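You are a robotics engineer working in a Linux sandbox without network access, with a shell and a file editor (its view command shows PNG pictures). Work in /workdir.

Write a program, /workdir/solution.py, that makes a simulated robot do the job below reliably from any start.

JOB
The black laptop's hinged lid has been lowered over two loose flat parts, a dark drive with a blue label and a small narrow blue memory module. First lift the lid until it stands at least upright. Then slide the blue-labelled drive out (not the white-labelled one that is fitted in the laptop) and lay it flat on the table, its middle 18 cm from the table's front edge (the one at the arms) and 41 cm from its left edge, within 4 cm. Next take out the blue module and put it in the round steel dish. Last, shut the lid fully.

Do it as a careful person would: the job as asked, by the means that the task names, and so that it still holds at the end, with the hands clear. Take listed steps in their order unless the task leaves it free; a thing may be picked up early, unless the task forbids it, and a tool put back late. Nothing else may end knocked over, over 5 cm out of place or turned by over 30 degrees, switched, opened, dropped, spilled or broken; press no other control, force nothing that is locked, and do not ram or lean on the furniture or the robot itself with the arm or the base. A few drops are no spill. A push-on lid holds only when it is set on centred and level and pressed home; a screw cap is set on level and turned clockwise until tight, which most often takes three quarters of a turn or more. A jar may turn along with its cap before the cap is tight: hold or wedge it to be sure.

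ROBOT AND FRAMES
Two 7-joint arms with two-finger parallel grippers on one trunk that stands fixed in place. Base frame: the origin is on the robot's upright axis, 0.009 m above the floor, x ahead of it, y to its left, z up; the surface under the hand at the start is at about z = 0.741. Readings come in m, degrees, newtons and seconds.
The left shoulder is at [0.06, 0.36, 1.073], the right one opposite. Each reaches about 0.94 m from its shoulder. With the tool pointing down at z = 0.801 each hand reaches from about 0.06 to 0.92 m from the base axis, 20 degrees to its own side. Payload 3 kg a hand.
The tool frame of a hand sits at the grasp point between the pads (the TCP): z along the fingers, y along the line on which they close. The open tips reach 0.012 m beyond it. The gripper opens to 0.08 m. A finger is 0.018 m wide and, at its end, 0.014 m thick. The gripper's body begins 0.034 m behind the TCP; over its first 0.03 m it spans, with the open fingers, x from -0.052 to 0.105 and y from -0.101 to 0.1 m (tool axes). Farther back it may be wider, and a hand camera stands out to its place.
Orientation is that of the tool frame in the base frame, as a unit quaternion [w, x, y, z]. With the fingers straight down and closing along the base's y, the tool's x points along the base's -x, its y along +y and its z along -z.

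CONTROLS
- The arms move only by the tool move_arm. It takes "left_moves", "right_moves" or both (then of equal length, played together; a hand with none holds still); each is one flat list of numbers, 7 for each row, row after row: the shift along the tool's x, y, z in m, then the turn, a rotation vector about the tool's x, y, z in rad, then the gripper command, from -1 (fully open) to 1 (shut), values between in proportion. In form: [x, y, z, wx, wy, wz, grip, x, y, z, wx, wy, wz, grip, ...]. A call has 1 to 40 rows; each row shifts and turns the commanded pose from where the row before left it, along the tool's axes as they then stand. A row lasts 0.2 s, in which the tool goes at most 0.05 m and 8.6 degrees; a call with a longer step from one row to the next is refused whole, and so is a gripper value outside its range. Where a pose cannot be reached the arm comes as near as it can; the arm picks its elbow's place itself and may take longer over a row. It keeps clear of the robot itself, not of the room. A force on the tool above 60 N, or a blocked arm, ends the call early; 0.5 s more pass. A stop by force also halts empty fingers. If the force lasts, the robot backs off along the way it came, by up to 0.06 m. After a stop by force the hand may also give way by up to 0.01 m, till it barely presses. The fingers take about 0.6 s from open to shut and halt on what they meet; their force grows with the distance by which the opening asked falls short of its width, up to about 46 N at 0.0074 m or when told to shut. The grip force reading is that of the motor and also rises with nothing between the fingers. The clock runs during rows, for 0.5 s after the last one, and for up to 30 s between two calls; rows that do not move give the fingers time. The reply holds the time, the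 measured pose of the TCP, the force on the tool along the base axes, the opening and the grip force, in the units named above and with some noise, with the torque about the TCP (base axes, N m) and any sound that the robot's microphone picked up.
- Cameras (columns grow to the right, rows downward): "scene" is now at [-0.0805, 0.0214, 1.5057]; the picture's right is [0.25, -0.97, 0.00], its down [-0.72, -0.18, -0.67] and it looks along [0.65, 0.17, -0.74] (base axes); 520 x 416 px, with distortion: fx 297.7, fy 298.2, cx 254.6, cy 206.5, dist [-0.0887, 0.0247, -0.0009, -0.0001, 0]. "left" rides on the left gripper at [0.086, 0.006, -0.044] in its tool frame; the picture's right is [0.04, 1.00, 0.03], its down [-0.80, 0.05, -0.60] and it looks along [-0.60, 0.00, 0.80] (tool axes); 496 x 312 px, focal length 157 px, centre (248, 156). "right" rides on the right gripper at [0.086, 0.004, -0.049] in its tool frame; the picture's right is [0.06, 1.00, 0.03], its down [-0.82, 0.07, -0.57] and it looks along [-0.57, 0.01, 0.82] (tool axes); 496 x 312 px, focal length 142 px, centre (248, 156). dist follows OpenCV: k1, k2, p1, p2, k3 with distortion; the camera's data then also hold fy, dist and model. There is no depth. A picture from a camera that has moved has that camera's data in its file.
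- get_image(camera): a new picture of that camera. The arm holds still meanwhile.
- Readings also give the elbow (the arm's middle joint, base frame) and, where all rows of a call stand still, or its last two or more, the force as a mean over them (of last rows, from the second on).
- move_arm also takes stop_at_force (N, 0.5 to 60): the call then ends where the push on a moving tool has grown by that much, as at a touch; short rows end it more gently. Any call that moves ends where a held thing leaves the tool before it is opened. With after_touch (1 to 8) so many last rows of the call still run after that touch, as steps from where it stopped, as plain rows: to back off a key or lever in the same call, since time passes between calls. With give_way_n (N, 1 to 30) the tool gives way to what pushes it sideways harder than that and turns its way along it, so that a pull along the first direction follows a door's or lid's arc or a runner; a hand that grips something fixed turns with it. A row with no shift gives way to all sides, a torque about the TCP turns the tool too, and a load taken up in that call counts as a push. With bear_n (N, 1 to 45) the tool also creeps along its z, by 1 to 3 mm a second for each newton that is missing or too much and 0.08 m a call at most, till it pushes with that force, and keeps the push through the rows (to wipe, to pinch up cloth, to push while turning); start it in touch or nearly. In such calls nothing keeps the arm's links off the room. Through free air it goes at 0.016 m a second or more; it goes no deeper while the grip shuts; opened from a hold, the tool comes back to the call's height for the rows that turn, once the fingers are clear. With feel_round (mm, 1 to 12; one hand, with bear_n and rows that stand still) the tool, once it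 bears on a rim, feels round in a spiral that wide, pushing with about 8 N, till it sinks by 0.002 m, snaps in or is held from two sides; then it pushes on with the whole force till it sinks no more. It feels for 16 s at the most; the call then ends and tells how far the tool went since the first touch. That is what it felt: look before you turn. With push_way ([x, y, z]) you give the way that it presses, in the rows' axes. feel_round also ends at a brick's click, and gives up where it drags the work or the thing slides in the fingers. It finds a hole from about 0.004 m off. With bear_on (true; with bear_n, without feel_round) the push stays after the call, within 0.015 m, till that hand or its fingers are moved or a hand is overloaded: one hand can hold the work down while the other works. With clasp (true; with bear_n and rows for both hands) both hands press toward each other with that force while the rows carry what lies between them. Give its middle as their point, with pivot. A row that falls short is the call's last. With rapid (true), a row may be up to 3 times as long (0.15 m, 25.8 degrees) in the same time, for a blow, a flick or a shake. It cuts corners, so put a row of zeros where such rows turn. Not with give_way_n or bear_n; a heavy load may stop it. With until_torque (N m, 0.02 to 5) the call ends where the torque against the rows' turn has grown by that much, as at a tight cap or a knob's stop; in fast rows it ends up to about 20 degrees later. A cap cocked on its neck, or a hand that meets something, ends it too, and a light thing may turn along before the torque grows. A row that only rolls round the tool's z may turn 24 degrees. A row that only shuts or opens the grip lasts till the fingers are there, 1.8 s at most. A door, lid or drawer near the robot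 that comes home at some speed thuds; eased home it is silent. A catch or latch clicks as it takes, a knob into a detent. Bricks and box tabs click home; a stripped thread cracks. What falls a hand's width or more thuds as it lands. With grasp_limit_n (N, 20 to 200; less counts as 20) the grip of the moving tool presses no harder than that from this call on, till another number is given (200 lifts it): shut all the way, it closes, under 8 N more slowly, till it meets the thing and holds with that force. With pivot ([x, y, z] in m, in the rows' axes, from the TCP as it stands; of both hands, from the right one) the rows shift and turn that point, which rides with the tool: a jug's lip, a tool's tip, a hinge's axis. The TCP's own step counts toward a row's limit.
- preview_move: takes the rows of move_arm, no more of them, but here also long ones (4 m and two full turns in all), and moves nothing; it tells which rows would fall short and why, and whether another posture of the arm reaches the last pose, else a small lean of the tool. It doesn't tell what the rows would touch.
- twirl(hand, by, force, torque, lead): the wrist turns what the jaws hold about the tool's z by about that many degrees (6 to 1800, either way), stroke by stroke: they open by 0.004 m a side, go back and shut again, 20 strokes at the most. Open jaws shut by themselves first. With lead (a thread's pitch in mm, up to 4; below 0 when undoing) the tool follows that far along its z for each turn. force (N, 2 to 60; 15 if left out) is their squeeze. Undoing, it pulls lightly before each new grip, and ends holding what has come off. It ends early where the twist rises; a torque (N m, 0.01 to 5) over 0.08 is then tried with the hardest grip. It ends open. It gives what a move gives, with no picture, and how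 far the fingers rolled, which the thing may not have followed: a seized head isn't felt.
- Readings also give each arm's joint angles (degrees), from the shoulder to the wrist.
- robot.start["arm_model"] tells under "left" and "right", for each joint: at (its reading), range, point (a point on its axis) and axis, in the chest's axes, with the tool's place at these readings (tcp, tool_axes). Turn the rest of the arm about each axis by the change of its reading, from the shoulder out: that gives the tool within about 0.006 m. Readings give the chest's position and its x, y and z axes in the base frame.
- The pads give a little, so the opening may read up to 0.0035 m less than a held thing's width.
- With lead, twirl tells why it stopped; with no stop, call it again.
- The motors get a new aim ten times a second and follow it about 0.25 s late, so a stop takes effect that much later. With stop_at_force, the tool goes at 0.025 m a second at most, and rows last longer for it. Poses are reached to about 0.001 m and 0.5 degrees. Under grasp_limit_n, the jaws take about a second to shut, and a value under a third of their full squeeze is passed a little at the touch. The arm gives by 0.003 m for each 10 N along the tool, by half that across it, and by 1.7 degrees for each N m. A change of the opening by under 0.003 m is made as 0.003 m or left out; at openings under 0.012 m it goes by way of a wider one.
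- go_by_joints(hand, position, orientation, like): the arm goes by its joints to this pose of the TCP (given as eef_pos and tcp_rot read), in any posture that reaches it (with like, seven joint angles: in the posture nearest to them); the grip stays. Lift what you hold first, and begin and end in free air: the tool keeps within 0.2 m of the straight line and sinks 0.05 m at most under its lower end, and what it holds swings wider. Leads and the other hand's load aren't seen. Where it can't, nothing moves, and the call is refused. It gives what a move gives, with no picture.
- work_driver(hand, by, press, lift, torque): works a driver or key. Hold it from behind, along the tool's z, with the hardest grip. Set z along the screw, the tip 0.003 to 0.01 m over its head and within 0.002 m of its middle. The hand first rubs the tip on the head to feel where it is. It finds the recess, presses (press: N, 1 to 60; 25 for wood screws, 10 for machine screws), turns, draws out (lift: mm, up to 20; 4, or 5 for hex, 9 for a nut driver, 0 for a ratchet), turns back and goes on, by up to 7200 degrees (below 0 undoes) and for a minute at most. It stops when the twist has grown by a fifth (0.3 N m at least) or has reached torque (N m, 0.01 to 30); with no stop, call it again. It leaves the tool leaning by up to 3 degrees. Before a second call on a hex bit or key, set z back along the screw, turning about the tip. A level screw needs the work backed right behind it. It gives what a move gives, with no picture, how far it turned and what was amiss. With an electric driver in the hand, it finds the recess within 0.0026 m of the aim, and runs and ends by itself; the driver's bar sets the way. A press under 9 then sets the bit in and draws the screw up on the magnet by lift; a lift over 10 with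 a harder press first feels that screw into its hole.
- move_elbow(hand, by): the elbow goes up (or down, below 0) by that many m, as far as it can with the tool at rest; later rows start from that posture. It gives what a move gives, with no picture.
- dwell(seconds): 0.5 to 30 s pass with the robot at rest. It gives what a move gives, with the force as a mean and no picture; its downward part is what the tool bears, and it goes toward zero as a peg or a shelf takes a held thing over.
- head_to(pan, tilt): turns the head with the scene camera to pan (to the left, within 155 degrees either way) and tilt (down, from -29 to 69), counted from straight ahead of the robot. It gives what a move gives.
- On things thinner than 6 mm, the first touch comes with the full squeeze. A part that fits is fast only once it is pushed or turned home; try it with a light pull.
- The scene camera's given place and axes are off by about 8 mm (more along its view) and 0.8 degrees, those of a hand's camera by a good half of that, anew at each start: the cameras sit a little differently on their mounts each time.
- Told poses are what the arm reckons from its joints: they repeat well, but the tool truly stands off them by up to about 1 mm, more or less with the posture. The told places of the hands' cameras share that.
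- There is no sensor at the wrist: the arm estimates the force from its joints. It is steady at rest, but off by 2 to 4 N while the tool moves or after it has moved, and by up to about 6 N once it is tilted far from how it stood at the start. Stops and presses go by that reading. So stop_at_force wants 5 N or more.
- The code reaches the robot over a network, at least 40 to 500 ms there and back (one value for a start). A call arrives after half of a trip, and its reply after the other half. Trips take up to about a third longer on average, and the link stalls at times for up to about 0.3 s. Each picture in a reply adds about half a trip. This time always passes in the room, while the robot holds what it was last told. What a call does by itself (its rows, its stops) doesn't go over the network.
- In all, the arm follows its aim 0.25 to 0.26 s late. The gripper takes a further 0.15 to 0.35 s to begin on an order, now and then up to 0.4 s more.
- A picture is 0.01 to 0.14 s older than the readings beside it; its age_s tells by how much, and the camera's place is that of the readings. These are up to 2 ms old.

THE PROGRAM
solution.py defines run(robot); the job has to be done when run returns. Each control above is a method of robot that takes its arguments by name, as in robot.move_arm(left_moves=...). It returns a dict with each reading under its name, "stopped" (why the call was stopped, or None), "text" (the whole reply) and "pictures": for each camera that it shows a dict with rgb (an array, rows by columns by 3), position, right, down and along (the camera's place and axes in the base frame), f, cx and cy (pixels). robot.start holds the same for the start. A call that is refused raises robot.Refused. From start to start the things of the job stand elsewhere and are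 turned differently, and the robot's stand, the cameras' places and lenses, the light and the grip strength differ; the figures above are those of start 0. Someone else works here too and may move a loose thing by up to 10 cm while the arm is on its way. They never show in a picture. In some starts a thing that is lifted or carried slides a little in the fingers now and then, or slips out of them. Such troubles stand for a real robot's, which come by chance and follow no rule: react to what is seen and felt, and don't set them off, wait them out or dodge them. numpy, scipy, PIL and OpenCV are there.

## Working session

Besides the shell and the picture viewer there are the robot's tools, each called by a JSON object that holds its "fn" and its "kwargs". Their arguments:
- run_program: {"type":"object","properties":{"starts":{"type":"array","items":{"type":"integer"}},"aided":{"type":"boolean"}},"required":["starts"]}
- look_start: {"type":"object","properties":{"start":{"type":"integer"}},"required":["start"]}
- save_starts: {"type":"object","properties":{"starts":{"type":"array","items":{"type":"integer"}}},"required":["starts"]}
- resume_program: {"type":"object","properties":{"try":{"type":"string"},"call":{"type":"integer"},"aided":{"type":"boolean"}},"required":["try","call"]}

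Start 0 reads:
time: 0.0
left_eef_pos: [0.5315, 0.4316, 1.0968]
left_tcp_rot: [0.0, 0.0, 1.0, 0.0]
left_ft_force: [0.0, 0.0, 0.0]
left_wrist_torque: [0.0, 0.0, 0.0]
left_grip_width: 0.0799
left_finger_force: 0.1
left_joint angles: [-7.9, -13.2, -0.7, 129.5, -0.2, 63.8, -8.5]
left_elbow: [0.0677, 0.3619, 1.3991]
right_eef_pos: [0.5675, -0.1429, 1.1449]
right_tcp_rot: [0.001, 0.001, 1.0, 0.0]
right_ft_force: [0.0, 0.0, 0.0]
right_wrist_torque: [0.0, 0.0, 0.0]
right_grip_width: 0.0799
right_finger_force: 0.1
right_joint angles: [17.3, -1.7, 5.8, 109.6, 0.1, 72.0, 23.2]
right_elbow: [0.1271, -0.3301, 1.3912]
chest position: [0.0001, 0.0001, 1.073]
chest axes: [[1.0, 0.0, 0.0], [0.0, 1.0, 0.0], [0.0, 0.0, 1.0]]
head pan, tilt: [14.4, 47.6]
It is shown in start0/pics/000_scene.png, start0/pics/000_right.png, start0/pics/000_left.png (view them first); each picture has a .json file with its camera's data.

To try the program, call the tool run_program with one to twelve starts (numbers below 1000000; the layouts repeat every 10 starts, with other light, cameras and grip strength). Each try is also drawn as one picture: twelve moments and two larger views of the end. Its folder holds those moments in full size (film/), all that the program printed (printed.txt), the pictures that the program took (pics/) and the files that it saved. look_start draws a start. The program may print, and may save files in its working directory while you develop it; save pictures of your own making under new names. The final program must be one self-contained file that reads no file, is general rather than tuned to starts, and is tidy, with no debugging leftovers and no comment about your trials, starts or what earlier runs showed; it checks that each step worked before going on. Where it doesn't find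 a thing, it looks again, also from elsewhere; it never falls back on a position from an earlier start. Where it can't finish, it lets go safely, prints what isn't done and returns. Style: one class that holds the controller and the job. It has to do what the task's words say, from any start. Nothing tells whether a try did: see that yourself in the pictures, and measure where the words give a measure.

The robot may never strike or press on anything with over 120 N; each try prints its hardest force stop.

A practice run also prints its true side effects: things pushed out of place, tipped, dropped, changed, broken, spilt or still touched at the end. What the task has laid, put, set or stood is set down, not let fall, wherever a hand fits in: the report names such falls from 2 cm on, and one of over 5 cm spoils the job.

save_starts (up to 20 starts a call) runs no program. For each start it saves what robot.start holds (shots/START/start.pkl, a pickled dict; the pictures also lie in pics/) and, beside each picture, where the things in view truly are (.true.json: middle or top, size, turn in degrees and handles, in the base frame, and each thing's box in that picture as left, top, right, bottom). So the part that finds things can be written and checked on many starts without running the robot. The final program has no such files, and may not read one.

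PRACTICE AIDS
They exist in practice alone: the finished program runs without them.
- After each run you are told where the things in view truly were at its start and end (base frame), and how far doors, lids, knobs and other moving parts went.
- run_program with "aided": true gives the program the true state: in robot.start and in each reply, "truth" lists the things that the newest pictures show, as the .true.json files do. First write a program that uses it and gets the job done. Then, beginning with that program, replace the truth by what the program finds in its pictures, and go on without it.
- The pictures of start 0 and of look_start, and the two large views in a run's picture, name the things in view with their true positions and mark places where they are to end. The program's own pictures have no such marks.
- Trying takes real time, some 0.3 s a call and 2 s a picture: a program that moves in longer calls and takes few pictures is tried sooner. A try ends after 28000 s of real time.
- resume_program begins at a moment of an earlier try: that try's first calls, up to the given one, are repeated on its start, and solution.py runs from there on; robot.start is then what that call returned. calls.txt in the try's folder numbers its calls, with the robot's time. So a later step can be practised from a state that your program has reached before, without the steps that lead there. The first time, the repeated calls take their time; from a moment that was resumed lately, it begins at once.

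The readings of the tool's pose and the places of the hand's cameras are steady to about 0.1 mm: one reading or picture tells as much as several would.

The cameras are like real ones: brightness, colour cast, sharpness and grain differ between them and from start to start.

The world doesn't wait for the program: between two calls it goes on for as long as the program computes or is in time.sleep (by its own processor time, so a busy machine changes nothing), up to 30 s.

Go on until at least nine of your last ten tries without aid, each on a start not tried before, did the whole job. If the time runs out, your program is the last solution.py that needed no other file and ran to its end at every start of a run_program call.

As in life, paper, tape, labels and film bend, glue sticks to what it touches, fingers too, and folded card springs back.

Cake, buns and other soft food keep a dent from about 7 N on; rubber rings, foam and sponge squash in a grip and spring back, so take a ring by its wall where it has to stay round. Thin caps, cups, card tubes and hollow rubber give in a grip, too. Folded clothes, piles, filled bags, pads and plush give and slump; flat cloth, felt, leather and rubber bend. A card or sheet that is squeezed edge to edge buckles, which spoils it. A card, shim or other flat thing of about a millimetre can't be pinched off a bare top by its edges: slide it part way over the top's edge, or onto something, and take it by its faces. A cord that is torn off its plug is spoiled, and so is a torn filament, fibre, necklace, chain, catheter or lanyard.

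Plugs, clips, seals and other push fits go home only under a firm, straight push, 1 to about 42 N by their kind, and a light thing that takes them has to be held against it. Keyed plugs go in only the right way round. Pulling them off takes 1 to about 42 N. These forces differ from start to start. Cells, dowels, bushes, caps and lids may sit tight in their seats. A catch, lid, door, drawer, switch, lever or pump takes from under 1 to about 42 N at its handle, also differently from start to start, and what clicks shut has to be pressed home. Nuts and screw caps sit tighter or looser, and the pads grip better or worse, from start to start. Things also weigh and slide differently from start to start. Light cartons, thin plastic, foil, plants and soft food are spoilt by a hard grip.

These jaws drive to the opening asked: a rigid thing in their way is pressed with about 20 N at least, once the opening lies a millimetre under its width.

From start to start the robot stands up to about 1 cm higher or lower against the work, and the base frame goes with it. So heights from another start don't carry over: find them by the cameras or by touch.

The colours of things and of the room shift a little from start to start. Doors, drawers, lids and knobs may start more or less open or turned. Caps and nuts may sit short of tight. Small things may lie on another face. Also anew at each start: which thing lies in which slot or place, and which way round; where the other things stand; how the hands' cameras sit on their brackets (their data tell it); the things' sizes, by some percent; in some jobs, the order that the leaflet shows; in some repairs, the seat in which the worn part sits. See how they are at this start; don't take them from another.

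```bash
cd /workdir && ls -laR . | head -50 && cat start0/pics/*.json
```

```text
.:
total 16
drwxr-xr-x  4 agent agent 4096 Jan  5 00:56 .
drwxr-xr-x 22 root  root  4096 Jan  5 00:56 ..
drwxr-xr-x  2 agent agent 4096 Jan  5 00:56 pics
drwxr-xr-x  3 agent agent 4096 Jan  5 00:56 start0

./pics:
total 8
drwxr-xr-x 2 agent agent 4096 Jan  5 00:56 .
drwxr-xr-x 4 agent agent 4096 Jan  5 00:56 ..

./start0:
total 12
drwxr-xr-x 3 agent agent 4096 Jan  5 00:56 .
drwxr-xr-x 4 agent agent 4096 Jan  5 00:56 ..
drwxr-xr-x 2 agent agent 4096 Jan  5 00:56 pics

./start0/pics:
total 788
drwxr-xr-x 2 agent agent   4096 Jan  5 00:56 .
drwxr-xr-x 3 agent agent   4096 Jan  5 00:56 ..
-rw-r--r-- 1 agent agent    192 Jan  1  1970 000_left.json
-rw-r--r-- 1 agent agent 217416 Jan  1  1970 000_left.png
-rw-r--r-- 1 agent agent    199 Jan  1  1970 000_right.json
-rw-r--r-- 1 agent agent 234134 Jan  1  1970 000_right.png
-rw-r--r-- 1 agent agent    279 Jan  1  1970 000_scene.json
-rw-r--r-- 1 agent agent 327111 Jan  1  1970 000_scene.png
{"position": [0.4448, 0.4372, 1.1423], "right": [-0.0427, 0.9985, -0.033], "down": [0.7988, 0.054, 0.5991], "along": [0.6, -0.0008, -0.8], "f": 157.0, "cx": 248.0, "cy": 156.0, "age_s": 0.076}{"position": [0.4809, -0.1397, 1.1936], "right": [-0.0633, 0.9974, -0.0351], "down": [0.8203, 0.072, 0.5674], "along": [0.5685, 0.0071, -0.8227], "f": 141.5, "cx": 248.0, "cy": 156.0, "age_s": 0.104}{"position": [-0.0805, 0.0214, 1.5057], "right": [0.2485, -0.9686, 0.0], "down": [-0.7155, -0.1835, -0.6741], "along": [0.6529, 0.1675, -0.7387], "f": 297.7, "cx": 254.6, "cy": 206.5, "fy": 298.2, "dist": [-0.0887, 0.0247, -0.0009, -0.0001, 0], "model": "radial", "age_s": 0.075}
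```

View /workdir/start0/pics/000_scene.png

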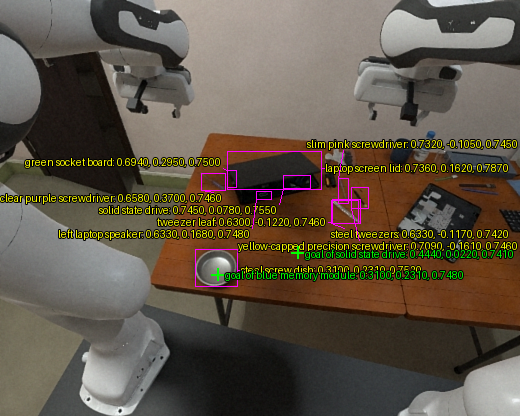

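View /workdir/start0/pics/000_right.png

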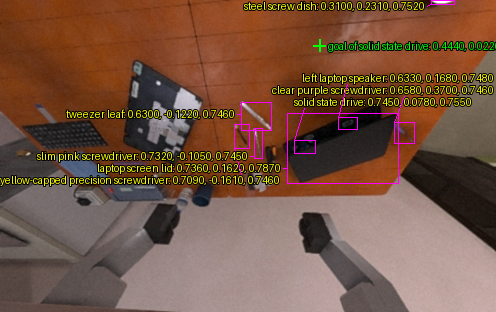

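View /workdir/start0/pics/000_left.png

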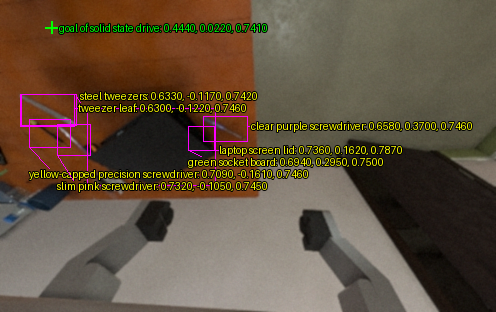

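{"fn": "save_starts", "kwargs": {"starts": [0,1,2,3,4,5,6,7,8,9,10,11,12,13,14,15,16,17,18,19]}}

```text
shots/0: start.pkl, pics/000_scene.true.json, pics/000_right.true.json, pics/000_left.true.json
shots/1: start.pkl, pics/000_scene.true.json, pics/000_right.true.json, pics/000_left.true.json
shots/2: start.pkl, pics/000_scene.true.json, pics/000_right.true.json, pics/000_left.true.json
shots/3: start.pkl, pics/000_scene.true.json, pics/000_right.true.json, pics/000_left.true.json
shots/4: start.pkl, pics/000_scene.true.json, pics/000_right.true.json, pics/000_left.true.json
shots/5: start.pkl, pics/000_scene.true.json, pics/000_right.true.json, pics/000_left.true.json
shots/6: start.pkl, pics/000_scene.true.json, pics/000_right.true.json, pics/000_left.true.json
shots/7: start.pkl, pics/000_scene.true.json, pics/000_right.true.json, pics/000_left.true.json
shots/8: start.pkl, pics/000_scene.true.json, pics/000_right.true.json, pics/000_left.true.json
shots/9: start.pkl, pics/000_scene.true.json, pics/000_right.true.json, pics/000_left.true.json
shots/10: start.pkl, pics/000_scene.true.json, pics/000_right.true.json, pics/000_left.true.json
shots/11: start.pkl, pics/000_scene.true.json, pics/000_right.true.json, pics/000_left.true.json
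shots/12: start.pkl, pics/000_scene.true.json, pics/000_right.true.json, pics/000_left.true.json
shots/13: start.pkl, pics/000_scene.true.json, pics/000_right.true.json, pics/000_left.true.json
shots/14: start.pkl, pics/000_scene.true.json, pics/000_right.true.json, pics/000_left.true.json
shots/15: start.pkl, pics/000_scene.true.json, pics/000_right.true.json, pics/000_left.true.json
shots/16: start.pkl, pics/000_scene.true.json, pics/000_right.true.json, pics/000_left.true.json
shots/17: start.pkl, pics/000_scene.true.json, pics/000_right.true.json, pics/000_left.true.json
shots/18: start.pkl, pics/000_scene.true.json, pics/000_right.true.json, pics/000_left.true.json
shots/19: start.pkl, pics/000_scene.true.json, pics/000_right.true.json, pics/000_left.true.json
```

{"fn": "look_start", "kwargs": {"start": 1}}

```text
time: 0.0
left_eef_pos: [0.5752, 0.3109, 1.1109]
left_tcp_rot: [0.0, 0.0, 1.0, 0.0]
left_ft_force: [0.0, 0.0, 0.0]
left_wrist_torque: [0.0, 0.0, 0.0]
left_grip_width: 0.08
left_finger_force: 0.0
left_joint angles: [2.8, -6.8, 2.5, 120.4, 0.3, 66.4, 5.2]
left_elbow: [0.1042, 0.3539, 1.3971]
right_eef_pos: [0.6094, -0.185, 1.1812]
right_tcp_rot: [0.0, -0.001, 1.0, 0.0]
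right_ft_force: [0.0, 0.0, 0.0]
right_wrist_torque: [0.0, 0.0, 0.0]
right_grip_width: 0.08
right_finger_force: 0.0
right_joint angles: [12.5, 2.4, 5.3, 99.3, -0.2, 78.3, 17.8]
right_elbow: [0.151, -0.332, 1.3849]
chest position: [-0.0001, -0.0001, 1.073]
chest axes: [[1.0, 0.0, 0.0], [0.0, 1.0, 0.0], [0.0, 0.0, 1.0]]
head pan, tilt: [10.9, 50.4]
pictures: runs/002_start1/pics/000_scene.png, runs/002_start1/pics/000_right.png, runs/002_start1/pics/000_left.png
```

```bash
cd /workdir && ls shots/0 shots/0/pics && cat shots/0/pics/000_scene.true.json && echo && python3 -c "
import pickle
d=pickle.load(open('shots/0/start.pkl','rb'))
for k,v in d.items():
    if k=='pictures':
        for c,p in v.items(): print(c,{a:(b if a!='rgb' else b.shape) for a,b in p.items()})
    else: print(repr(k),repr(v))
"; nproc; free -g; python3 --version; pip list 2>/dev/null
```

```text
shots/0:
pics
start.pkl

shots/0/pics:
000_left.json
000_left.png
000_left.true.json
000_right.json
000_right.png
000_right.true.json
000_scene.json
000_scene.png
000_scene.true.json
{"time_s": 0.0, "things": [{"name": "laptop screen lid", "centre": [0.736, 0.162, 0.787], "handles": [[0.658, 0.113, 0.811]], "moves": "turns", "axis": [-0.53, 0.85, 0.0], "pivot": [0.815, 0.211, 0.758], "now": 15.0, "shut_open": [0.0, 130.0], "box": [227, 151, 321, 189]}, {"name": "solid state drive", "centre": [0.745, 0.078, 0.755], "size": [0.07, 0.1, 0.007], "yaw": 166.0, "tilt": 0, "foot_top_z": [0.751, 0.759], "box": [283, 175, 310, 188]}, {"name": "table front strip", "top": [0.43, -0.286, 0.741], "size": [1.24, 0.22], "yaw": -83.0}, {"name": "steel screw dish", "centre": [0.31, 0.231, 0.752], "size": [0.118, 0.115, 0.023], "yaw": -64.0, "tilt": 0, "foot_top_z": [0.741, 0.764], "box": [195, 249, 237, 286]}, {"name": "clear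 purple screwdriver", "centre": [0.658, 0.37, 0.746], "size": [0.135, 0.014, 0.014], "yaw": 61.0, "tilt": 2, "foot_top_z": [0.737, 0.755], "box": [201, 173, 225, 190]}, {"name": "tweezer leaf", "centre": [0.63, -0.122, 0.746], "moves": "turns", "axis": [-0.79, 0.62, 0.0], "pivot": [0.594, -0.167, 0.742], "now": -0.0, "shut_open": [0.0, 3.0], "box": [332, 199, 360, 223]}, {"name": "green socket board", "centre": [0.694, 0.295, 0.75], "size": [0.031, 0.091, 0.007], "yaw": -58.0, "tilt": 0, "foot_top_z": [0.747, 0.754], "box": [227, 170, 236, 187]}, {"name": "steel tweezers", "centre": [0.633, -0.117, 0.742], "size": [0.125, 0.008, 0.001], "yaw": 52.0, "tilt": 0, "foot_top_z": [0.741, 0.742], "box": [331, 200, 358, 223]}, {"name": "yellow-capped precision screwdriver", "centre": [0.709, -0.161, 0.746], "size": [0.105, 0.011, 0.011], "yaw": 30.0, "tilt": 1, "foot_top_z": [0.74, 0.753], "box": [351, 187, 368, 208]}, {"name": "slim pink screwdriver", "centre": [0.732, -0.105, 0.745], "size": [0.124, 0.008, 0.008], "yaw": -164.0, "tilt": 0, "foot_top_z": [0.741, 0.749], "box": [338, 178, 348, 203]}, {"name": "left laptop speaker", "centre": [0.633, 0.168, 0.748], "size": [0.05, 0.018, 0.008], "yaw": -58.0, "tilt": 0, "foot_top_z": [0.744, 0.752], "box": [256, 191, 271, 199]}]}
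'stopped' None
'text' 'time: 0.0\nleft_eef_pos: [0.5315, 0.4316, 1.0968]\nleft_tcp_rot: [0.0, 0.0, 1.0, 0.0]\nleft_ft_force: [0.0, 0.0, 0.0]\nleft_wrist_torque: [0.0, 0.0, 0.0]\nleft_grip_width: 0.0799\nleft_finger_force: 0.1\nleft_joint angles: [-7.9, -13.2, -0.7, 129.5, -0.2, 63.8, -8.5]\nleft_elbow: [0.0677, 0.3619, 1.3991]\nright_eef_pos: [0.5675, -0.1429, 1.1449]\nright_tcp_rot: [0.001, 0.001, 1.0, 0.0]\nright_ft_force: [0.0, 0.0, 0.0]\nright_wrist_torque: [0.0, 0.0, 0.0]\nright_grip_width: 0.0799\nright_finger_force: 0.1\nright_joint angles: [17.3, -1.7, 5.8, 109.6, 0.1, 72.0, 23.2]\nright_elbow: [0.1271, -0.3301, 1.3912]\nchest position: [0.0001, 0.0001, 1.073]\nchest axes: [[1.0, 0.0, 0.0], [0.0, 1.0, 0.0], [0.0, 0.0, 1.0]]\nhead pan, tilt: [14.4, 47.6]'
'time' 0.0
'left_eef_pos' [0.5315, 0.4316, 1.0968]
'left_tcp_rot' [0.0, 0.0, 1.0, 0.0]
'left_ft_force' [0.0, 0.0, 0.0]
'left_wrist_torque' [0.0, 0.0, 0.0]
'left_grip_width' 0.0799
'left_finger_force' 0.1
'left_joint angles' [-7.9, -13.2, -0.7, 129.5, -0.2, 63.8, -8.5]
'left_elbow' [0.0677, 0.3619, 1.3991]
'right_eef_pos' [0.5675, -0.1429, 1.1449]
'right_tcp_rot' [0.001, 0.001, 1.0, 0.0]
'right_ft_force' [0.0, 0.0, 0.0]
'right_wrist_torque' [0.0, 0.0, 0.0]
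'right_grip_width' 0.0799
'right_finger_force' 0.1
'right_joint angles' [17.3, -1.7, 5.8, 109.6, 0.1, 72.0, 23.2]
'right_elbow' [0.1271, -0.3301, 1.3912]
'chest position' [0.0001, 0.0001, 1.073]
'chest axes' [[1.0, 0.0, 0.0], [0.0, 1.0, 0.0], [0.0, 0.0, 1.0]]
'head pan, tilt' [14.4, 47.6]
scene {'position': array([-0.0805,  0.0214,  1.5057]), 'right': array([ 0.2485, -0.9686,  0.    ]), 'down': array([-0.7155, -0.1835, -0.6741]), 'along': array([ 0.6529,  0.1675, -0.7387]), 'f': 297.7, 'cx': 254.6, 'cy': 206.5, 'fy': 298.2, 'dist': array([-0.0887,  0.0247, -0.0009, -0.0001,  0.    ]), 'model': 'radial', 'age_s': 0.075, 'rgb': (416, 520, 3)}
right {'position': array([ 0.4809, -0.1397,  1.1936]), 'right': array([-0.0633,  0.9974, -0.0351]), 'down': array([0.8203, 0.072 , 0.5674]), 'along': array([ 0.5685,  0.0071, -0.8227]), 'f': 141.5, 'cx': 248.0, 'cy': 156.0, 'age_s': 0.104, 'rgb': (312, 496, 3)}
left {'position': array([0.4448, 0.4372, 1.1423]), 'right': array([-0.0427,  0.9985, -0.033 ]), 'down': array([0.7988, 0.054 , 0.5991]), 'along': array([ 0.6   , -0.0008, -0.8   ]), 'f': 157.0, 'cx': 248.0, 'cy': 156.0, 'age_s': 0.076, 'rgb': (312, 496, 3)}
'arm_model' {'left': {'at': [-7.89, -13.23, -0.69, 129.45, -0.18, 63.8, -8.52], 'range': [[-164.0, 164.0], [-99.0, 99.0], [-164.0, 164.0], [6.0, 174.0], [-164.0, 164.0], [-33.0, 179.0], [-209.0, 119.0]], 'point': [[0.06, 0.36, 0.0], [0.06, 0.36, 0.0], [-0.0116, 0.3501, 0.3076], [0.0678, 0.3621, 0.3265], [0.4445, 0.4186, 0.2308], [0.4445, 0.4186, 0.2308], [0.5315, 0.4315, 0.1237]], 'axis': [[0.0, 0.0, -1.0], [-0.1373, 0.9905, 0.0], [0.2266, 0.0314, -0.9735], [-0.149, 0.9888, -0.0028], [-0.8872, -0.1324, 0.4419], [-0.1476, 0.989, 0.0], [0.0005, 0.0001, 1.0]], 'slides': [False, False, False, False, False, False, False], 'tcp':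 [0.5314, 0.4315, 0.0237], 'tool_axes': [[-1.0, 0.0005, 0.0005], [0.0005, 1.0, -0.0001], [-0.0005, -0.0001, -1.0]]}, 'right': {'at': [17.3, -1.74, 5.82, 109.64, 0.11, 72.0, 23.17], 'range': [[-164.0, 164.0], [-99.0, 99.0], [-164.0, 164.0], [6.0, 174.0], [-164.0, 164.0], [-33.0, 179.0], [-209.0, 119.0]], 'point': [[0.06, -0.36, 0.0], [0.06, -0.36, 0.0], [0.0508, -0.3629, 0.3159], [0.1267, -0.3305, 0.3183], [0.4861, -0.1772, 0.2788], [0.4861, -0.1772, 0.2788], [0.5673, -0.1427, 0.1719]], 'axis': [[0.0, 0.0, 1.0], [-0.2973, 0.9548, 0.0], [-0.029, -0.009, 0.9995], [-0.3926, 0.9197, -0.0031], [0.8755, 0.3727, -0.3075], [-0.392, 0.9199, -0.0012], [0.0019, -0.0005, -1.0]], 'slides': [False, False, False, False, False, False, False], 'tcp': [0.5675, -0.1428, 0.0719], 'tool_axes': [[-1.0, 0.0016, -0.0019], [0.0016, 1.0, -0.0005], [0.0019, -0.0005, -1.0]]}}
2
               total        used        free      shared  buff/cache   available
Mem:               3           0           3           0           0           3
Swap:              0           0           0
Python 3.13.15
```

View /workdir/runs/002_start1/pics/000_scene.png

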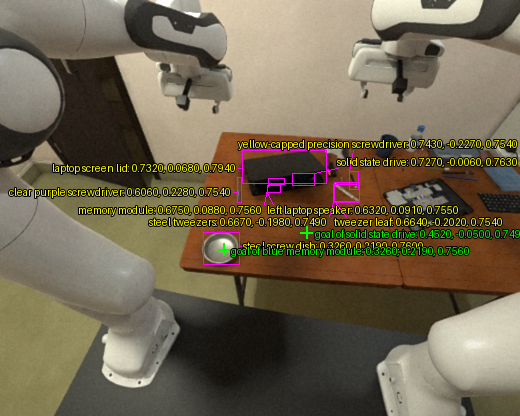

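```bash
cd /workdir && mkdir -p dev && cat > dev/tab.py <<'E'
import json,sys,pickle
for s in range(20):
    th={}
    for c in ['scene','right','left']:
        for t in json.load(open(f'shots/{s}/pics/000_{c}.true.json'))['things']:
            th[t['name']]=t
    d=pickle.load(open(f'shots/{s}/start.pkl','rb'))
    print('---',s,d['left_eef_pos'],d['right_eef_pos'],d['head pan, tilt'],[ (c,p['f']) for c,p in d['pictures'].items()])
    for n,t in sorted(th.items()):
        if 'screwdriver' in n or 'tweez' in n: continue
        print('  ',n,{k:v for k,v in t.items() if k not in('name','box','moves')})
E
python3 dev/tab.py; python3 -c "
from PIL import Image
import numpy as np
for k,rg in enumerate([range(0,6),range(6,12)]):
    im=Image.new('RGB',(3*660,2*560))
    for i,s in enumerate(rg):
        a=Image.open(f'shots/{s}/pics/000_scene.png').crop((120,80,450,360)).resize((660,560),Image.LANCZOS)
        im.paste(a,((i%3)*660,(i//3)*560))
    im.save(f'dev/m{k}.png')
"
```

```text
--- 0 [0.5315, 0.4316, 1.0968] [0.5675, -0.1429, 1.1449] [14.4, 47.6] [('scene', 297.7), ('right', 141.5), ('left', 157.0)]
   green socket board {'centre': [0.694, 0.295, 0.75], 'size': [0.031, 0.091, 0.007], 'yaw': -58.0, 'tilt': 0, 'foot_top_z': [0.747, 0.754]}
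   laptop screen lid {'centre': [0.736, 0.162, 0.787], 'handles': [[0.658, 0.113, 0.811]], 'axis': [-0.53, 0.85, 0.0], 'pivot': [0.815, 0.211, 0.758], 'now': 15.0, 'shut_open': [0.0, 130.0]}
   left laptop speaker {'centre': [0.633, 0.168, 0.748], 'size': [0.05, 0.018, 0.008], 'yaw': -58.0, 'tilt': 0, 'foot_top_z': [0.744, 0.752]}
   solid state drive {'centre': [0.745, 0.078, 0.755], 'size': [0.07, 0.1, 0.007], 'yaw': 166.0, 'tilt': 0, 'foot_top_z': [0.751, 0.759]}
   steel screw dish {'centre': [0.31, 0.231, 0.752], 'size': [0.118, 0.115, 0.023], 'yaw': -64.0, 'tilt': 0, 'foot_top_z': [0.741, 0.764]}
   table front strip {'top': [0.43, -0.286, 0.741], 'size': [1.24, 0.22], 'yaw': -83.0}
--- 1 [0.5752, 0.3109, 1.1109] [0.6094, -0.185, 1.1812] [10.9, 50.4] [('scene', 257.5), ('right', 166.2), ('left', 148.1)]
   green socket board {'centre': [0.711, 0.206, 0.758], 'size': [0.031, 0.091, 0.007], 'yaw': -67.0, 'tilt': 0, 'foot_top_z': [0.754, 0.761]}
   laptop screen lid {'centre': [0.732, 0.068, 0.794], 'handles': [[0.648, 0.032, 0.819]], 'axis': [-0.39, 0.92, 0.0], 'pivot': [0.818, 0.105, 0.766], 'now': 15.0, 'shut_open': [0.0, 130.0]}
   left laptop speaker {'centre': [0.632, 0.091, 0.755], 'size': [0.05, 0.018, 0.008], 'yaw': -67.0, 'tilt': 0, 'foot_top_z': [0.751, 0.759]}
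   memory module {'centre': [0.675, 0.088, 0.756], 'size': [0.068, 0.022, 0.003], 'yaw': -67.0, 'tilt': 0, 'foot_top_z': [0.755, 0.757]}
   solid state drive {'centre': [0.727, -0.006, 0.763], 'size': [0.07, 0.1, 0.007], 'yaw': -36.0, 'tilt': 0, 'foot_top_z': [0.759, 0.767]}
   steel screw dish {'centre': [0.326, 0.219, 0.76], 'size': [0.118, 0.115, 0.023], 'yaw': -105.0, 'tilt': 0, 'foot_top_z': [0.749, 0.771]}
   table front strip {'top': [0.428, -0.358, 0.749], 'size': [1.24, 0.22], 'yaw': -85.0}
--- 2 [0.5991, 0.2351, 1.181] [0.6498, -0.2098, 1.1274] [19.3, 37.5] [('scene', 257.5), ('right', 148.6), ('left', 143.5)]
   hard drive {'centre': [0.765, -0.096, 0.755], 'size': [0.07, 0.1, 0.007], 'yaw': -88.0, 'tilt': 0, 'foot_top_z': [0.752, 0.759]}
   laptop screen lid {'centre': [0.789, -0.01, 0.795], 'handles': [[0.697, -0.013, 0.819]], 'axis': [-0.03, 1.0, 0.0], 'pivot': [0.882, -0.008, 0.766], 'now': 15.0, 'shut_open': [0.0, 130.0]}
   opened laptop {'centre': [0.785, -0.01, 0.756], 'size': [0.302, 0.204, 0.014], 'yaw': -88.0, 'tilt': 0, 'foot_top_z': [0.749, 0.763]}
   right laptop speaker {'centre': [0.699, -0.073, 0.756], 'size': [0.05, 0.016, 0.008], 'yaw': -88.0, 'tilt': 0, 'foot_top_z': [0.752, 0.76]}
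   solid state drive {'centre': [0.769, -0.082, 0.762], 'size': [0.07, 0.1, 0.007], 'yaw': 87.0, 'tilt': 0, 'foot_top_z': [0.759, 0.766]}
   steel screw dish {'centre': [0.501, 0.231, 0.76], 'size': [0.118, 0.115, 0.023], 'yaw': -104.0, 'tilt': 0, 'foot_top_z': [0.749, 0.772]}
   table front strip {'top': [0.388, -0.373, 0.749], 'size': [1.24, 0.22], 'yaw': -97.0}
--- 3 [0.5324, 0.2174, 1.1449] [0.5317, -0.2125, 1.1651] [10.6, 51.4] [('scene', 317.5), ('right', 154.2), ('left', 169.6)]
   laptop screen lid {'centre': [0.778, 0.003, 0.794], 'handles': [[0.689, 0.029, 0.818]], 'axis': [0.28, 0.96, 0.0], 'pivot': [0.867, -0.023, 0.765], 'now': 15.0, 'shut_open': [0.0, 130.0]}
   solid state drive {'centre': [0.714, -0.069, 0.762], 'size': [0.07, 0.1, 0.007], 'yaw': 38.0, 'tilt': 1, 'foot_top_z': [0.758, 0.766]}
   steel screw dish {'centre': [0.456, 0.103, 0.759], 'size': [0.118, 0.115, 0.023], 'yaw': -63.0, 'tilt': 0, 'foot_top_z': [0.748, 0.771]}
   table front strip {'top': [0.4, -0.374, 0.748], 'size': [1.24, 0.22], 'yaw': -93.0}
--- 4 [0.571, 0.2976, 1.1715] [0.5234, -0.2492, 1.1966] [-1.2, 42.0] [('scene', 278.4), ('right', 174.9), ('left', 167.0)]
   laptop screen lid {'centre': [0.739, -0.012, 0.794], 'handles': [[0.648, -0.028, 0.819]], 'axis': [-0.18, 0.98, 0.0], 'pivot': [0.831, 0.005, 0.766], 'now': 15.0, 'shut_open': [0.0, 130.0]}
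   solid state drive {'centre': [0.715, -0.097, 0.762], 'size': [0.07, 0.1, 0.007], 'yaw': 65.0, 'tilt': 0, 'foot_top_z': [0.758, 0.766]}
   steel screw dish {'centre': [0.459, 0.146, 0.76], 'size': [0.118, 0.115, 0.023], 'yaw': -21.0, 'tilt': 0, 'foot_top_z': [0.748, 0.771]}
   table front strip {'top': [0.396, -0.412, 0.748], 'size': [1.24, 0.22], 'yaw': -91.0}
--- 5 [0.6223, 0.2873, 1.1483] [0.5241, -0.1301, 1.1141] [24.0, 41.4] [('scene', 267.6), ('right', 163.4), ('left', 155.0)]
   green socket board {'centre': [0.738, 0.216, 0.761], 'size': [0.031, 0.091, 0.007], 'yaw': -68.0, 'tilt': 0, 'foot_top_z': [0.757, 0.764]}
   hard drive {'centre': [0.765, -0.011, 0.758], 'size': [0.07, 0.1, 0.007], 'yaw': -68.0, 'tilt': 0, 'foot_top_z': [0.754, 0.761]}
   laptop screen lid {'centre': [0.757, 0.078, 0.797], 'handles': [[0.671, 0.043, 0.822]], 'axis': [-0.38, 0.93, 0.0], 'pivot': [0.843, 0.113, 0.769], 'now': 15.0, 'shut_open': [0.0, 130.0]}
   left laptop speaker {'centre': [0.656, 0.102, 0.758], 'size': [0.05, 0.018, 0.008], 'yaw': -68.0, 'tilt': 0, 'foot_top_z': [0.754, 0.762]}
   memory module {'centre': [0.7, 0.098, 0.759], 'size': [0.068, 0.022, 0.003], 'yaw': -68.0, 'tilt': 0, 'foot_top_z': [0.758, 0.76]}
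   right laptop speaker {'centre': [0.695, -0.012, 0.758], 'size': [0.05, 0.016, 0.008], 'yaw': -68.0, 'tilt': 0, 'foot_top_z': [0.754, 0.762]}
   solid state drive {'centre': [0.746, -0.006, 0.766], 'size': [0.07, 0.1, 0.007], 'yaw': -105.0, 'tilt': 0, 'foot_top_z': [0.761, 0.77]}
   steel screw dish {'centre': [0.435, 0.113, 0.763], 'size': [0.118, 0.115, 0.023], 'yaw': 167.0, 'tilt': 0, 'foot_top_z': [0.752, 0.774]}
   table front strip {'top': [0.395, -0.325, 0.752], 'size': [1.24, 0.22], 'yaw': -90.0}
--- 6 [0.5101, 0.2751, 1.1437] [0.5106, -0.2231, 1.1396] [17.6, 50.0] [('scene', 255.7), ('right', 150.6), ('left', 168.6)]
   laptop screen lid {'centre': [0.778, 0.025, 0.801], 'handles': [[0.691, -0.005, 0.826]], 'axis': [-0.33, 0.94, 0.0], 'pivot': [0.866, 0.056, 0.773], 'now': 15.0, 'shut_open': [0.0, 130.0]}
   solid state drive {'centre': [0.773, -0.072, 0.769], 'size': [0.07, 0.1, 0.007], 'yaw': 144.0, 'tilt': 1, 'foot_top_z': [0.765, 0.773]}
   steel screw dish {'centre': [0.402, 0.092, 0.767], 'size': [0.118, 0.115, 0.023], 'yaw': 103.0, 'tilt': 0, 'foot_top_z': [0.755, 0.778]}
   table front strip {'top': [0.444, -0.391, 0.756], 'size': [1.24, 0.22], 'yaw': -87.0}
--- 7 [0.6096, 0.3277, 1.1456] [0.5832, -0.174, 1.1531] [21.1, 39.9] [('scene', 276.0), ('right', 172.7), ('left', 179.2)]
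   laptop screen lid {'centre': [0.785, 0.051, 0.795], 'handles': [[0.693, 0.052, 0.819]], 'axis': [0.01, 1.0, 0.0], 'pivot': [0.878, 0.05, 0.766], 'now': 15.0, 'shut_open': [0.0, 130.0]}
   right laptop speaker {'centre': [0.693, -0.008, 0.756], 'size': [0.05, 0.016, 0.008], 'yaw': -91.0, 'tilt': 0, 'foot_top_z': [0.752, 0.76]}
   solid state drive {'centre': [0.761, -0.022, 0.762], 'size': [0.07, 0.1, 0.007], 'yaw': -167.0, 'tilt': 0, 'foot_top_z': [0.759, 0.766]}
   steel screw dish {'centre': [0.486, 0.148, 0.76], 'size': [0.118, 0.115, 0.023], 'yaw': 171.0, 'tilt': 0, 'foot_top_z': [0.749, 0.772]}
   table front strip {'top': [0.434, -0.339, 0.749], 'size': [1.24, 0.22], 'yaw': -90.0}
--- 8 [0.4884, 0.2343, 1.1414] [0.5209, -0.1795, 1.1213] [1.8, 49.7] [('scene', 283.8), ('right', 163.4), ('left', 159.8)]
   laptop screen lid {'centre': [0.772, 0.025, 0.792], 'handles': [[0.68, 0.024, 0.817]], 'axis': [-0.02, 1.0, 0.0], 'pivot': [0.865, 0.027, 0.764], 'now': 15.0, 'shut_open': [0.0, 130.0]}
   right laptop speaker {'centre': [0.682, -0.036, 0.753], 'size': [0.05, 0.016, 0.008], 'yaw': -89.0, 'tilt': 0, 'foot_top_z': [0.749, 0.757]}
   solid state drive {'centre': [0.728, -0.052, 0.76], 'size': [0.07, 0.1, 0.007], 'yaw': -77.0, 'tilt': 1, 'foot_top_z': [0.756, 0.764]}
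   steel screw dish {'centre': [0.466, 0.23, 0.758], 'size': [0.118, 0.115, 0.023], 'yaw': 151.0, 'tilt': 0, 'foot_top_z': [0.746, 0.769]}
   table front strip {'top': [0.444, -0.38, 0.746], 'size': [1.24, 0.22], 'yaw': -88.0}
--- 9 [0.5629, 0.1615, 1.0866] [0.5391, -0.2156, 1.1504] [-9.7, 40.5] [('scene', 301.9), ('right', 157.5), ('left', 173.2)]
   green socket board {'centre': [0.812, 0.089, 0.752], 'size': [0.031, 0.091, 0.007], 'yaw': -81.0, 'tilt': 0, 'foot_top_z': [0.748, 0.755]}
   laptop screen lid {'centre': [0.799, -0.05, 0.788], 'handles': [[0.708, -0.065, 0.813]], 'axis': [-0.16, 0.99, 0.0], 'pivot': [0.891, -0.035, 0.76], 'now': 15.0, 'shut_open': [0.0, 130.0]}
   left laptop speaker {'centre': [0.707, -0.004, 0.749], 'size': [0.05, 0.018, 0.008], 'yaw': -81.0, 'tilt': 0, 'foot_top_z': [0.745, 0.753]}
   memory module {'centre': [0.749, -0.018, 0.75], 'size': [0.068, 0.022, 0.003], 'yaw': -81.0, 'tilt': 0, 'foot_top_z': [0.749, 0.751]}
   right laptop speaker {'centre': [0.719, -0.124, 0.749], 'size': [0.05, 0.016, 0.008], 'yaw': -81.0, 'tilt': 0, 'foot_top_z': [0.745, 0.753]}
   solid state drive {'centre': [0.774, -0.126, 0.757], 'size': [0.07, 0.1, 0.007], 'yaw': -129.0, 'tilt': 0, 'foot_top_z': [0.753, 0.761]}
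   steel screw dish {'centre': [0.502, 0.139, 0.754], 'size': [0.118, 0.115, 0.023], 'yaw': 114.0, 'tilt': 0, 'foot_top_z': [0.743, 0.765]}
   table front strip {'top': [0.403, -0.416, 0.743], 'size': [1.24, 0.22], 'yaw': -97.0}
--- 10 [0.5608, 0.4086, 1.1302] [0.5251, -0.0853, 1.1682] [19.3, 49.9] [('scene', 300.9), ('right', 143.8), ('left', 157.1)]
   green socket board {'centre': [0.694, 0.295, 0.75], 'size': [0.031, 0.091, 0.007], 'yaw': -58.0, 'tilt': 0, 'foot_top_z': [0.747, 0.754]}
   laptop screen lid {'centre': [0.736, 0.161, 0.787], 'handles': [[0.658, 0.113, 0.811]], 'axis': [-0.53, 0.85, 0.0], 'pivot': [0.815, 0.21, 0.758], 'now': 15.0, 'shut_open': [0.0, 130.0]}
   solid state drive {'centre': [0.745, 0.078, 0.755], 'size': [0.07, 0.1, 0.007], 'yaw': 166.0, 'tilt': 0, 'foot_top_z': [0.751, 0.759]}
   steel screw dish {'centre': [0.31, 0.231, 0.752], 'size': [0.118, 0.115, 0.023], 'yaw': -64.0, 'tilt': 0, 'foot_top_z': [0.741, 0.764]}
   table front strip {'top': [0.43, -0.286, 0.741], 'size': [1.24, 0.22], 'yaw': -83.0}
--- 11 [0.5945, 0.2671, 1.1857] [0.5411, -0.1162, 1.145] [17.0, 43.9] [('scene', 316.1), ('right', 174.8), ('left', 144.9)]
   green socket board {'centre': [0.711, 0.206, 0.758], 'size': [0.031, 0.091, 0.007], 'yaw': -67.0, 'tilt': 0, 'foot_top_z': [0.754, 0.761]}
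   laptop screen lid {'centre': [0.732, 0.068, 0.794], 'handles': [[0.648, 0.032, 0.819]], 'axis': [-0.39, 0.92, 0.0], 'pivot': [0.818, 0.105, 0.766], 'now': 15.0, 'shut_open': [0.0, 130.0]}
   right laptop speaker {'centre': [0.672, -0.023, 0.755], 'size': [0.05, 0.016, 0.008], 'yaw': -67.0, 'tilt': 0, 'foot_top_z': [0.751, 0.759]}
   solid state drive {'centre': [0.727, -0.006, 0.763], 'size': [0.07, 0.1, 0.007], 'yaw': -36.0, 'tilt': 0, 'foot_top_z': [0.759, 0.767]}
   steel screw dish {'centre': [0.326, 0.219, 0.76], 'size': [0.118, 0.115, 0.023], 'yaw': -105.0, 'tilt': 0, 'foot_top_z': [0.749, 0.771]}
   table front strip {'top': [0.428, -0.358, 0.749], 'size': [1.24, 0.22], 'yaw': -85.0}
--- 12 [0.496, 0.1666, 1.1524] [0.6231, -0.2438, 1.18] [11.0, 53.5] [('scene', 237.1), ('right', 157.2), ('left', 165.9)]
   laptop screen lid {'centre': [0.789, -0.01, 0.795], 'handles': [[0.697, -0.013, 0.819]], 'axis': [-0.03, 1.0, 0.0], 'pivot': [0.882, -0.008, 0.766], 'now': 15.0, 'shut_open': [0.0, 130.0]}
   solid state drive {'centre': [0.769, -0.082, 0.762], 'size': [0.07, 0.1, 0.007], 'yaw': 87.0, 'tilt': 0, 'foot_top_z': [0.759, 0.766]}
   steel screw dish {'centre': [0.501, 0.231, 0.76], 'size': [0.118, 0.115, 0.023], 'yaw': -104.0, 'tilt': 0, 'foot_top_z': [0.749, 0.772]}
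   table front strip {'top': [0.388, -0.373, 0.749], 'size': [1.24, 0.22], 'yaw': -97.0}
--- 13 [0.6365, 0.258, 1.0996] [0.4921, -0.1852, 1.0995] [-7.2, 42.3] [('scene', 271.2), ('right', 141.4), ('left', 157.6)]
   laptop screen lid {'centre': [0.778, 0.003, 0.794], 'handles': [[0.689, 0.029, 0.818]], 'axis': [0.28, 0.96, 0.0], 'pivot': [0.867, -0.023, 0.765], 'now': 15.0, 'shut_open': [0.0, 130.0]}
   left laptop speaker {'centre': [0.714, 0.084, 0.755], 'size': [0.05, 0.018, 0.008], 'yaw': -106.0, 'tilt': 0, 'foot_top_z': [0.751, 0.759]}
   memory module {'centre': [0.746, 0.054, 0.755], 'size': [0.068, 0.022, 0.003], 'yaw': -106.0, 'tilt': 0, 'foot_top_z': [0.754, 0.757]}
   right laptop speaker {'centre': [0.674, -0.029, 0.755], 'size': [0.05, 0.016, 0.008], 'yaw': -106.0, 'tilt': 0, 'foot_top_z': [0.751, 0.759]}
   solid state drive {'centre': [0.714, -0.069, 0.762], 'size': [0.07, 0.1, 0.007], 'yaw': 38.0, 'tilt': 1, 'foot_top_z': [0.758, 0.766]}
   steel screw dish {'centre': [0.456, 0.103, 0.759], 'size': [0.118, 0.115, 0.023], 'yaw': -63.0, 'tilt': 0, 'foot_top_z': [0.748, 0.771]}
   table front strip {'top': [0.4, -0.374, 0.748], 'size': [1.24, 0.22], 'yaw': -93.0}
--- 14 [0.5453, 0.2526, 1.162] [0.5416, -0.2096, 1.1238] [13.2, 48.0] [('scene', 308.3), ('right', 156.2), ('left', 161.7)]
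   hard drive {'centre': [0.729, -0.1, 0.755], 'size': [0.07, 0.1, 0.007], 'yaw': -79.0, 'tilt': 0, 'foot_top_z': [0.751, 0.758]}
   laptop screen lid {'centre': [0.739, -0.011, 0.794], 'handles': [[0.648, -0.028, 0.819]], 'axis': [-0.18, 0.98, 0.0], 'pivot': [0.831, 0.006, 0.766], 'now': 15.0, 'shut_open': [0.0, 130.0]}
   right laptop speaker {'centre': [0.661, -0.087, 0.755], 'size': [0.05, 0.016, 0.008], 'yaw': -79.0, 'tilt': 0, 'foot_top_z': [0.751, 0.759]}
   solid state drive {'centre': [0.715, -0.096, 0.762], 'size': [0.07, 0.1, 0.007], 'yaw': 65.0, 'tilt': 0, 'foot_top_z': [0.758, 0.766]}
   steel screw dish {'centre': [0.459, 0.146, 0.76], 'size': [0.118, 0.115, 0.023], 'yaw': -21.0, 'tilt': 0, 'foot_top_z': [0.748, 0.771]}
   table front strip {'top': [0.396, -0.412, 0.748], 'size': [1.24, 0.22], 'yaw': -91.0}
--- 15 [0.6201, 0.2752, 1.1113] [0.5916, -0.2168, 1.1328] [4.7, 44.7] [('scene', 230.9), ('right', 143.3), ('left', 177.1)]
   green socket board {'centre': [0.738, 0.216, 0.761], 'size': [0.031, 0.091, 0.007], 'yaw': -68.0, 'tilt': 0, 'foot_top_z': [0.757, 0.764]}
   laptop screen lid {'centre': [0.757, 0.078, 0.797], 'handles': [[0.671, 0.043, 0.822]], 'axis': [-0.38, 0.93, 0.0], 'pivot': [0.843, 0.113, 0.769], 'now': 15.0, 'shut_open': [0.0, 130.0]}
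   left laptop speaker {'centre': [0.656, 0.102, 0.758], 'size': [0.05, 0.018, 0.008], 'yaw': -68.0, 'tilt': 0, 'foot_top_z': [0.754, 0.762]}
   memory module {'centre': [0.7, 0.098, 0.759], 'size': [0.068, 0.022, 0.003], 'yaw': -68.0, 'tilt': 0, 'foot_top_z': [0.758, 0.76]}
   opened laptop {'centre': [0.753, 0.076, 0.759], 'size': [0.302, 0.204, 0.014], 'yaw': -68.0, 'tilt': 0, 'foot_top_z': [0.752, 0.766]}
   right laptop speaker {'centre': [0.695, -0.012, 0.758], 'size': [0.05, 0.016, 0.008], 'yaw': -68.0, 'tilt': 0, 'foot_top_z': [0.754, 0.762]}
   solid state drive {'centre': [0.746, -0.006, 0.766], 'size': [0.07, 0.1, 0.007], 'yaw': -105.0, 'tilt': 0, 'foot_top_z': [0.761, 0.77]}
   steel screw dish {'centre': [0.435, 0.113, 0.763], 'size': [0.118, 0.115, 0.023], 'yaw': 167.0, 'tilt': 0, 'foot_top_z': [0.752, 0.774]}
   table front strip {'top': [0.396, -0.324, 0.752], 'size': [1.24, 0.22], 'yaw': -90.0}
--- 16 [0.5732, 0.3242, 1.1933] [0.592, -0.2812, 1.1373] [-11.3, 49.5] [('scene', 283.7), ('right', 159.3), ('left', 179.3)]
   laptop screen lid {'centre': [0.778, 0.026, 0.801], 'handles': [[0.691, -0.005, 0.826]], 'axis': [-0.33, 0.94, 0.0], 'pivot': [0.866, 0.056, 0.773], 'now': 15.0, 'shut_open': [0.0, 130.0]}
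   solid state drive {'centre': [0.773, -0.072, 0.769], 'size': [0.07, 0.1, 0.007], 'yaw': 144.0, 'tilt': 1, 'foot_top_z': [0.765, 0.773]}
   steel screw dish {'centre': [0.402, 0.092, 0.767], 'size': [0.118, 0.115, 0.023], 'yaw': 103.0, 'tilt': 0, 'foot_top_z': [0.755, 0.778]}
   table front strip {'top': [0.444, -0.39, 0.756], 'size': [1.24, 0.22], 'yaw': -87.0}
--- 17 [0.576, 0.3279, 1.0955] [0.5617, -0.1745, 1.1578] [18.0, 47.1] [('scene', 280.9), ('right', 164.9), ('left', 163.1)]
   green socket board {'centre': [0.821, 0.186, 0.758], 'size': [0.031, 0.091, 0.007], 'yaw': -91.0, 'tilt': 0, 'foot_top_z': [0.755, 0.762]}
   laptop screen lid {'centre': [0.785, 0.051, 0.795], 'handles': [[0.693, 0.052, 0.819]], 'axis': [0.01, 1.0, 0.0], 'pivot': [0.878, 0.05, 0.766], 'now': 15.0, 'shut_open': [0.0, 130.0]}
   left laptop speaker {'centre': [0.702, 0.112, 0.756], 'size': [0.05, 0.018, 0.008], 'yaw': -91.0, 'tilt': 0, 'foot_top_z': [0.752, 0.76]}
   memory module {'centre': [0.74, 0.092, 0.756], 'size': [0.068, 0.022, 0.003], 'yaw': -91.0, 'tilt': 0, 'foot_top_z': [0.755, 0.758]}
   solid state drive {'centre': [0.761, -0.022, 0.762], 'size': [0.07, 0.1, 0.007], 'yaw': -167.0, 'tilt': 0, 'foot_top_z': [0.759, 0.766]}
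   steel screw dish {'centre': [0.486, 0.148, 0.76], 'size': [0.118, 0.115, 0.023], 'yaw': 171.0, 'tilt': 0, 'foot_top_z': [0.749, 0.772]}
   table front strip {'top': [0.434, -0.339, 0.749], 'size': [1.24, 0.22], 'yaw': -90.0}
--- 18 [0.5198, 0.2974, 1.1409] [0.5194, -0.1446, 1.1773] [17.9, 52.1] [('scene', 295.8), ('right', 147.4), ('left', 175.1)]
   laptop screen lid {'centre': [0.772, 0.025, 0.792], 'handles': [[0.68, 0.024, 0.817]], 'axis': [-0.02, 1.0, 0.0], 'pivot': [0.865, 0.027, 0.764], 'now': 15.0, 'shut_open': [0.0, 130.0]}
   solid state drive {'centre': [0.728, -0.052, 0.76], 'size': [0.07, 0.1, 0.007], 'yaw': -77.0, 'tilt': 1, 'foot_top_z': [0.756, 0.764]}
   steel screw dish {'centre': [0.466, 0.23, 0.758], 'size': [0.118, 0.115, 0.023], 'yaw': 151.0, 'tilt': 0, 'foot_top_z': [0.746, 0.769]}
   table front strip {'top': [0.444, -0.38, 0.746], 'size': [1.24, 0.22], 'yaw': -88.0}
--- 19 [0.5825, 0.1836, 1.1694] [0.5324, -0.2903, 1.1065] [-1.3, 52.1] [('scene', 282.7), ('right', 174.8), ('left', 154.2)]
   laptop screen lid {'centre': [0.799, -0.05, 0.788], 'handles': [[0.708, -0.065, 0.813]], 'axis': [-0.16, 0.99, 0.0], 'pivot': [0.891, -0.035, 0.76], 'now': 15.0, 'shut_open': [0.0, 130.0]}
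   right laptop speaker {'centre': [0.719, -0.124, 0.749], 'size': [0.05, 0.016, 0.008], 'yaw': -81.0, 'tilt': 0, 'foot_top_z': [0.745, 0.753]}
   solid state drive {'centre': [0.774, -0.126, 0.757], 'size': [0.07, 0.1, 0.007], 'yaw': -129.0, 'tilt': 0, 'foot_top_z': [0.753, 0.761]}
   steel screw dish {'centre': [0.502, 0.139, 0.754], 'size': [0.118, 0.115, 0.023], 'yaw': 114.0, 'tilt': 0, 'foot_top_z': [0.743, 0.765]}
   table front strip {'top': [0.403, -0.416, 0.743], 'size': [1.24, 0.22], 'yaw': -97.0}
```

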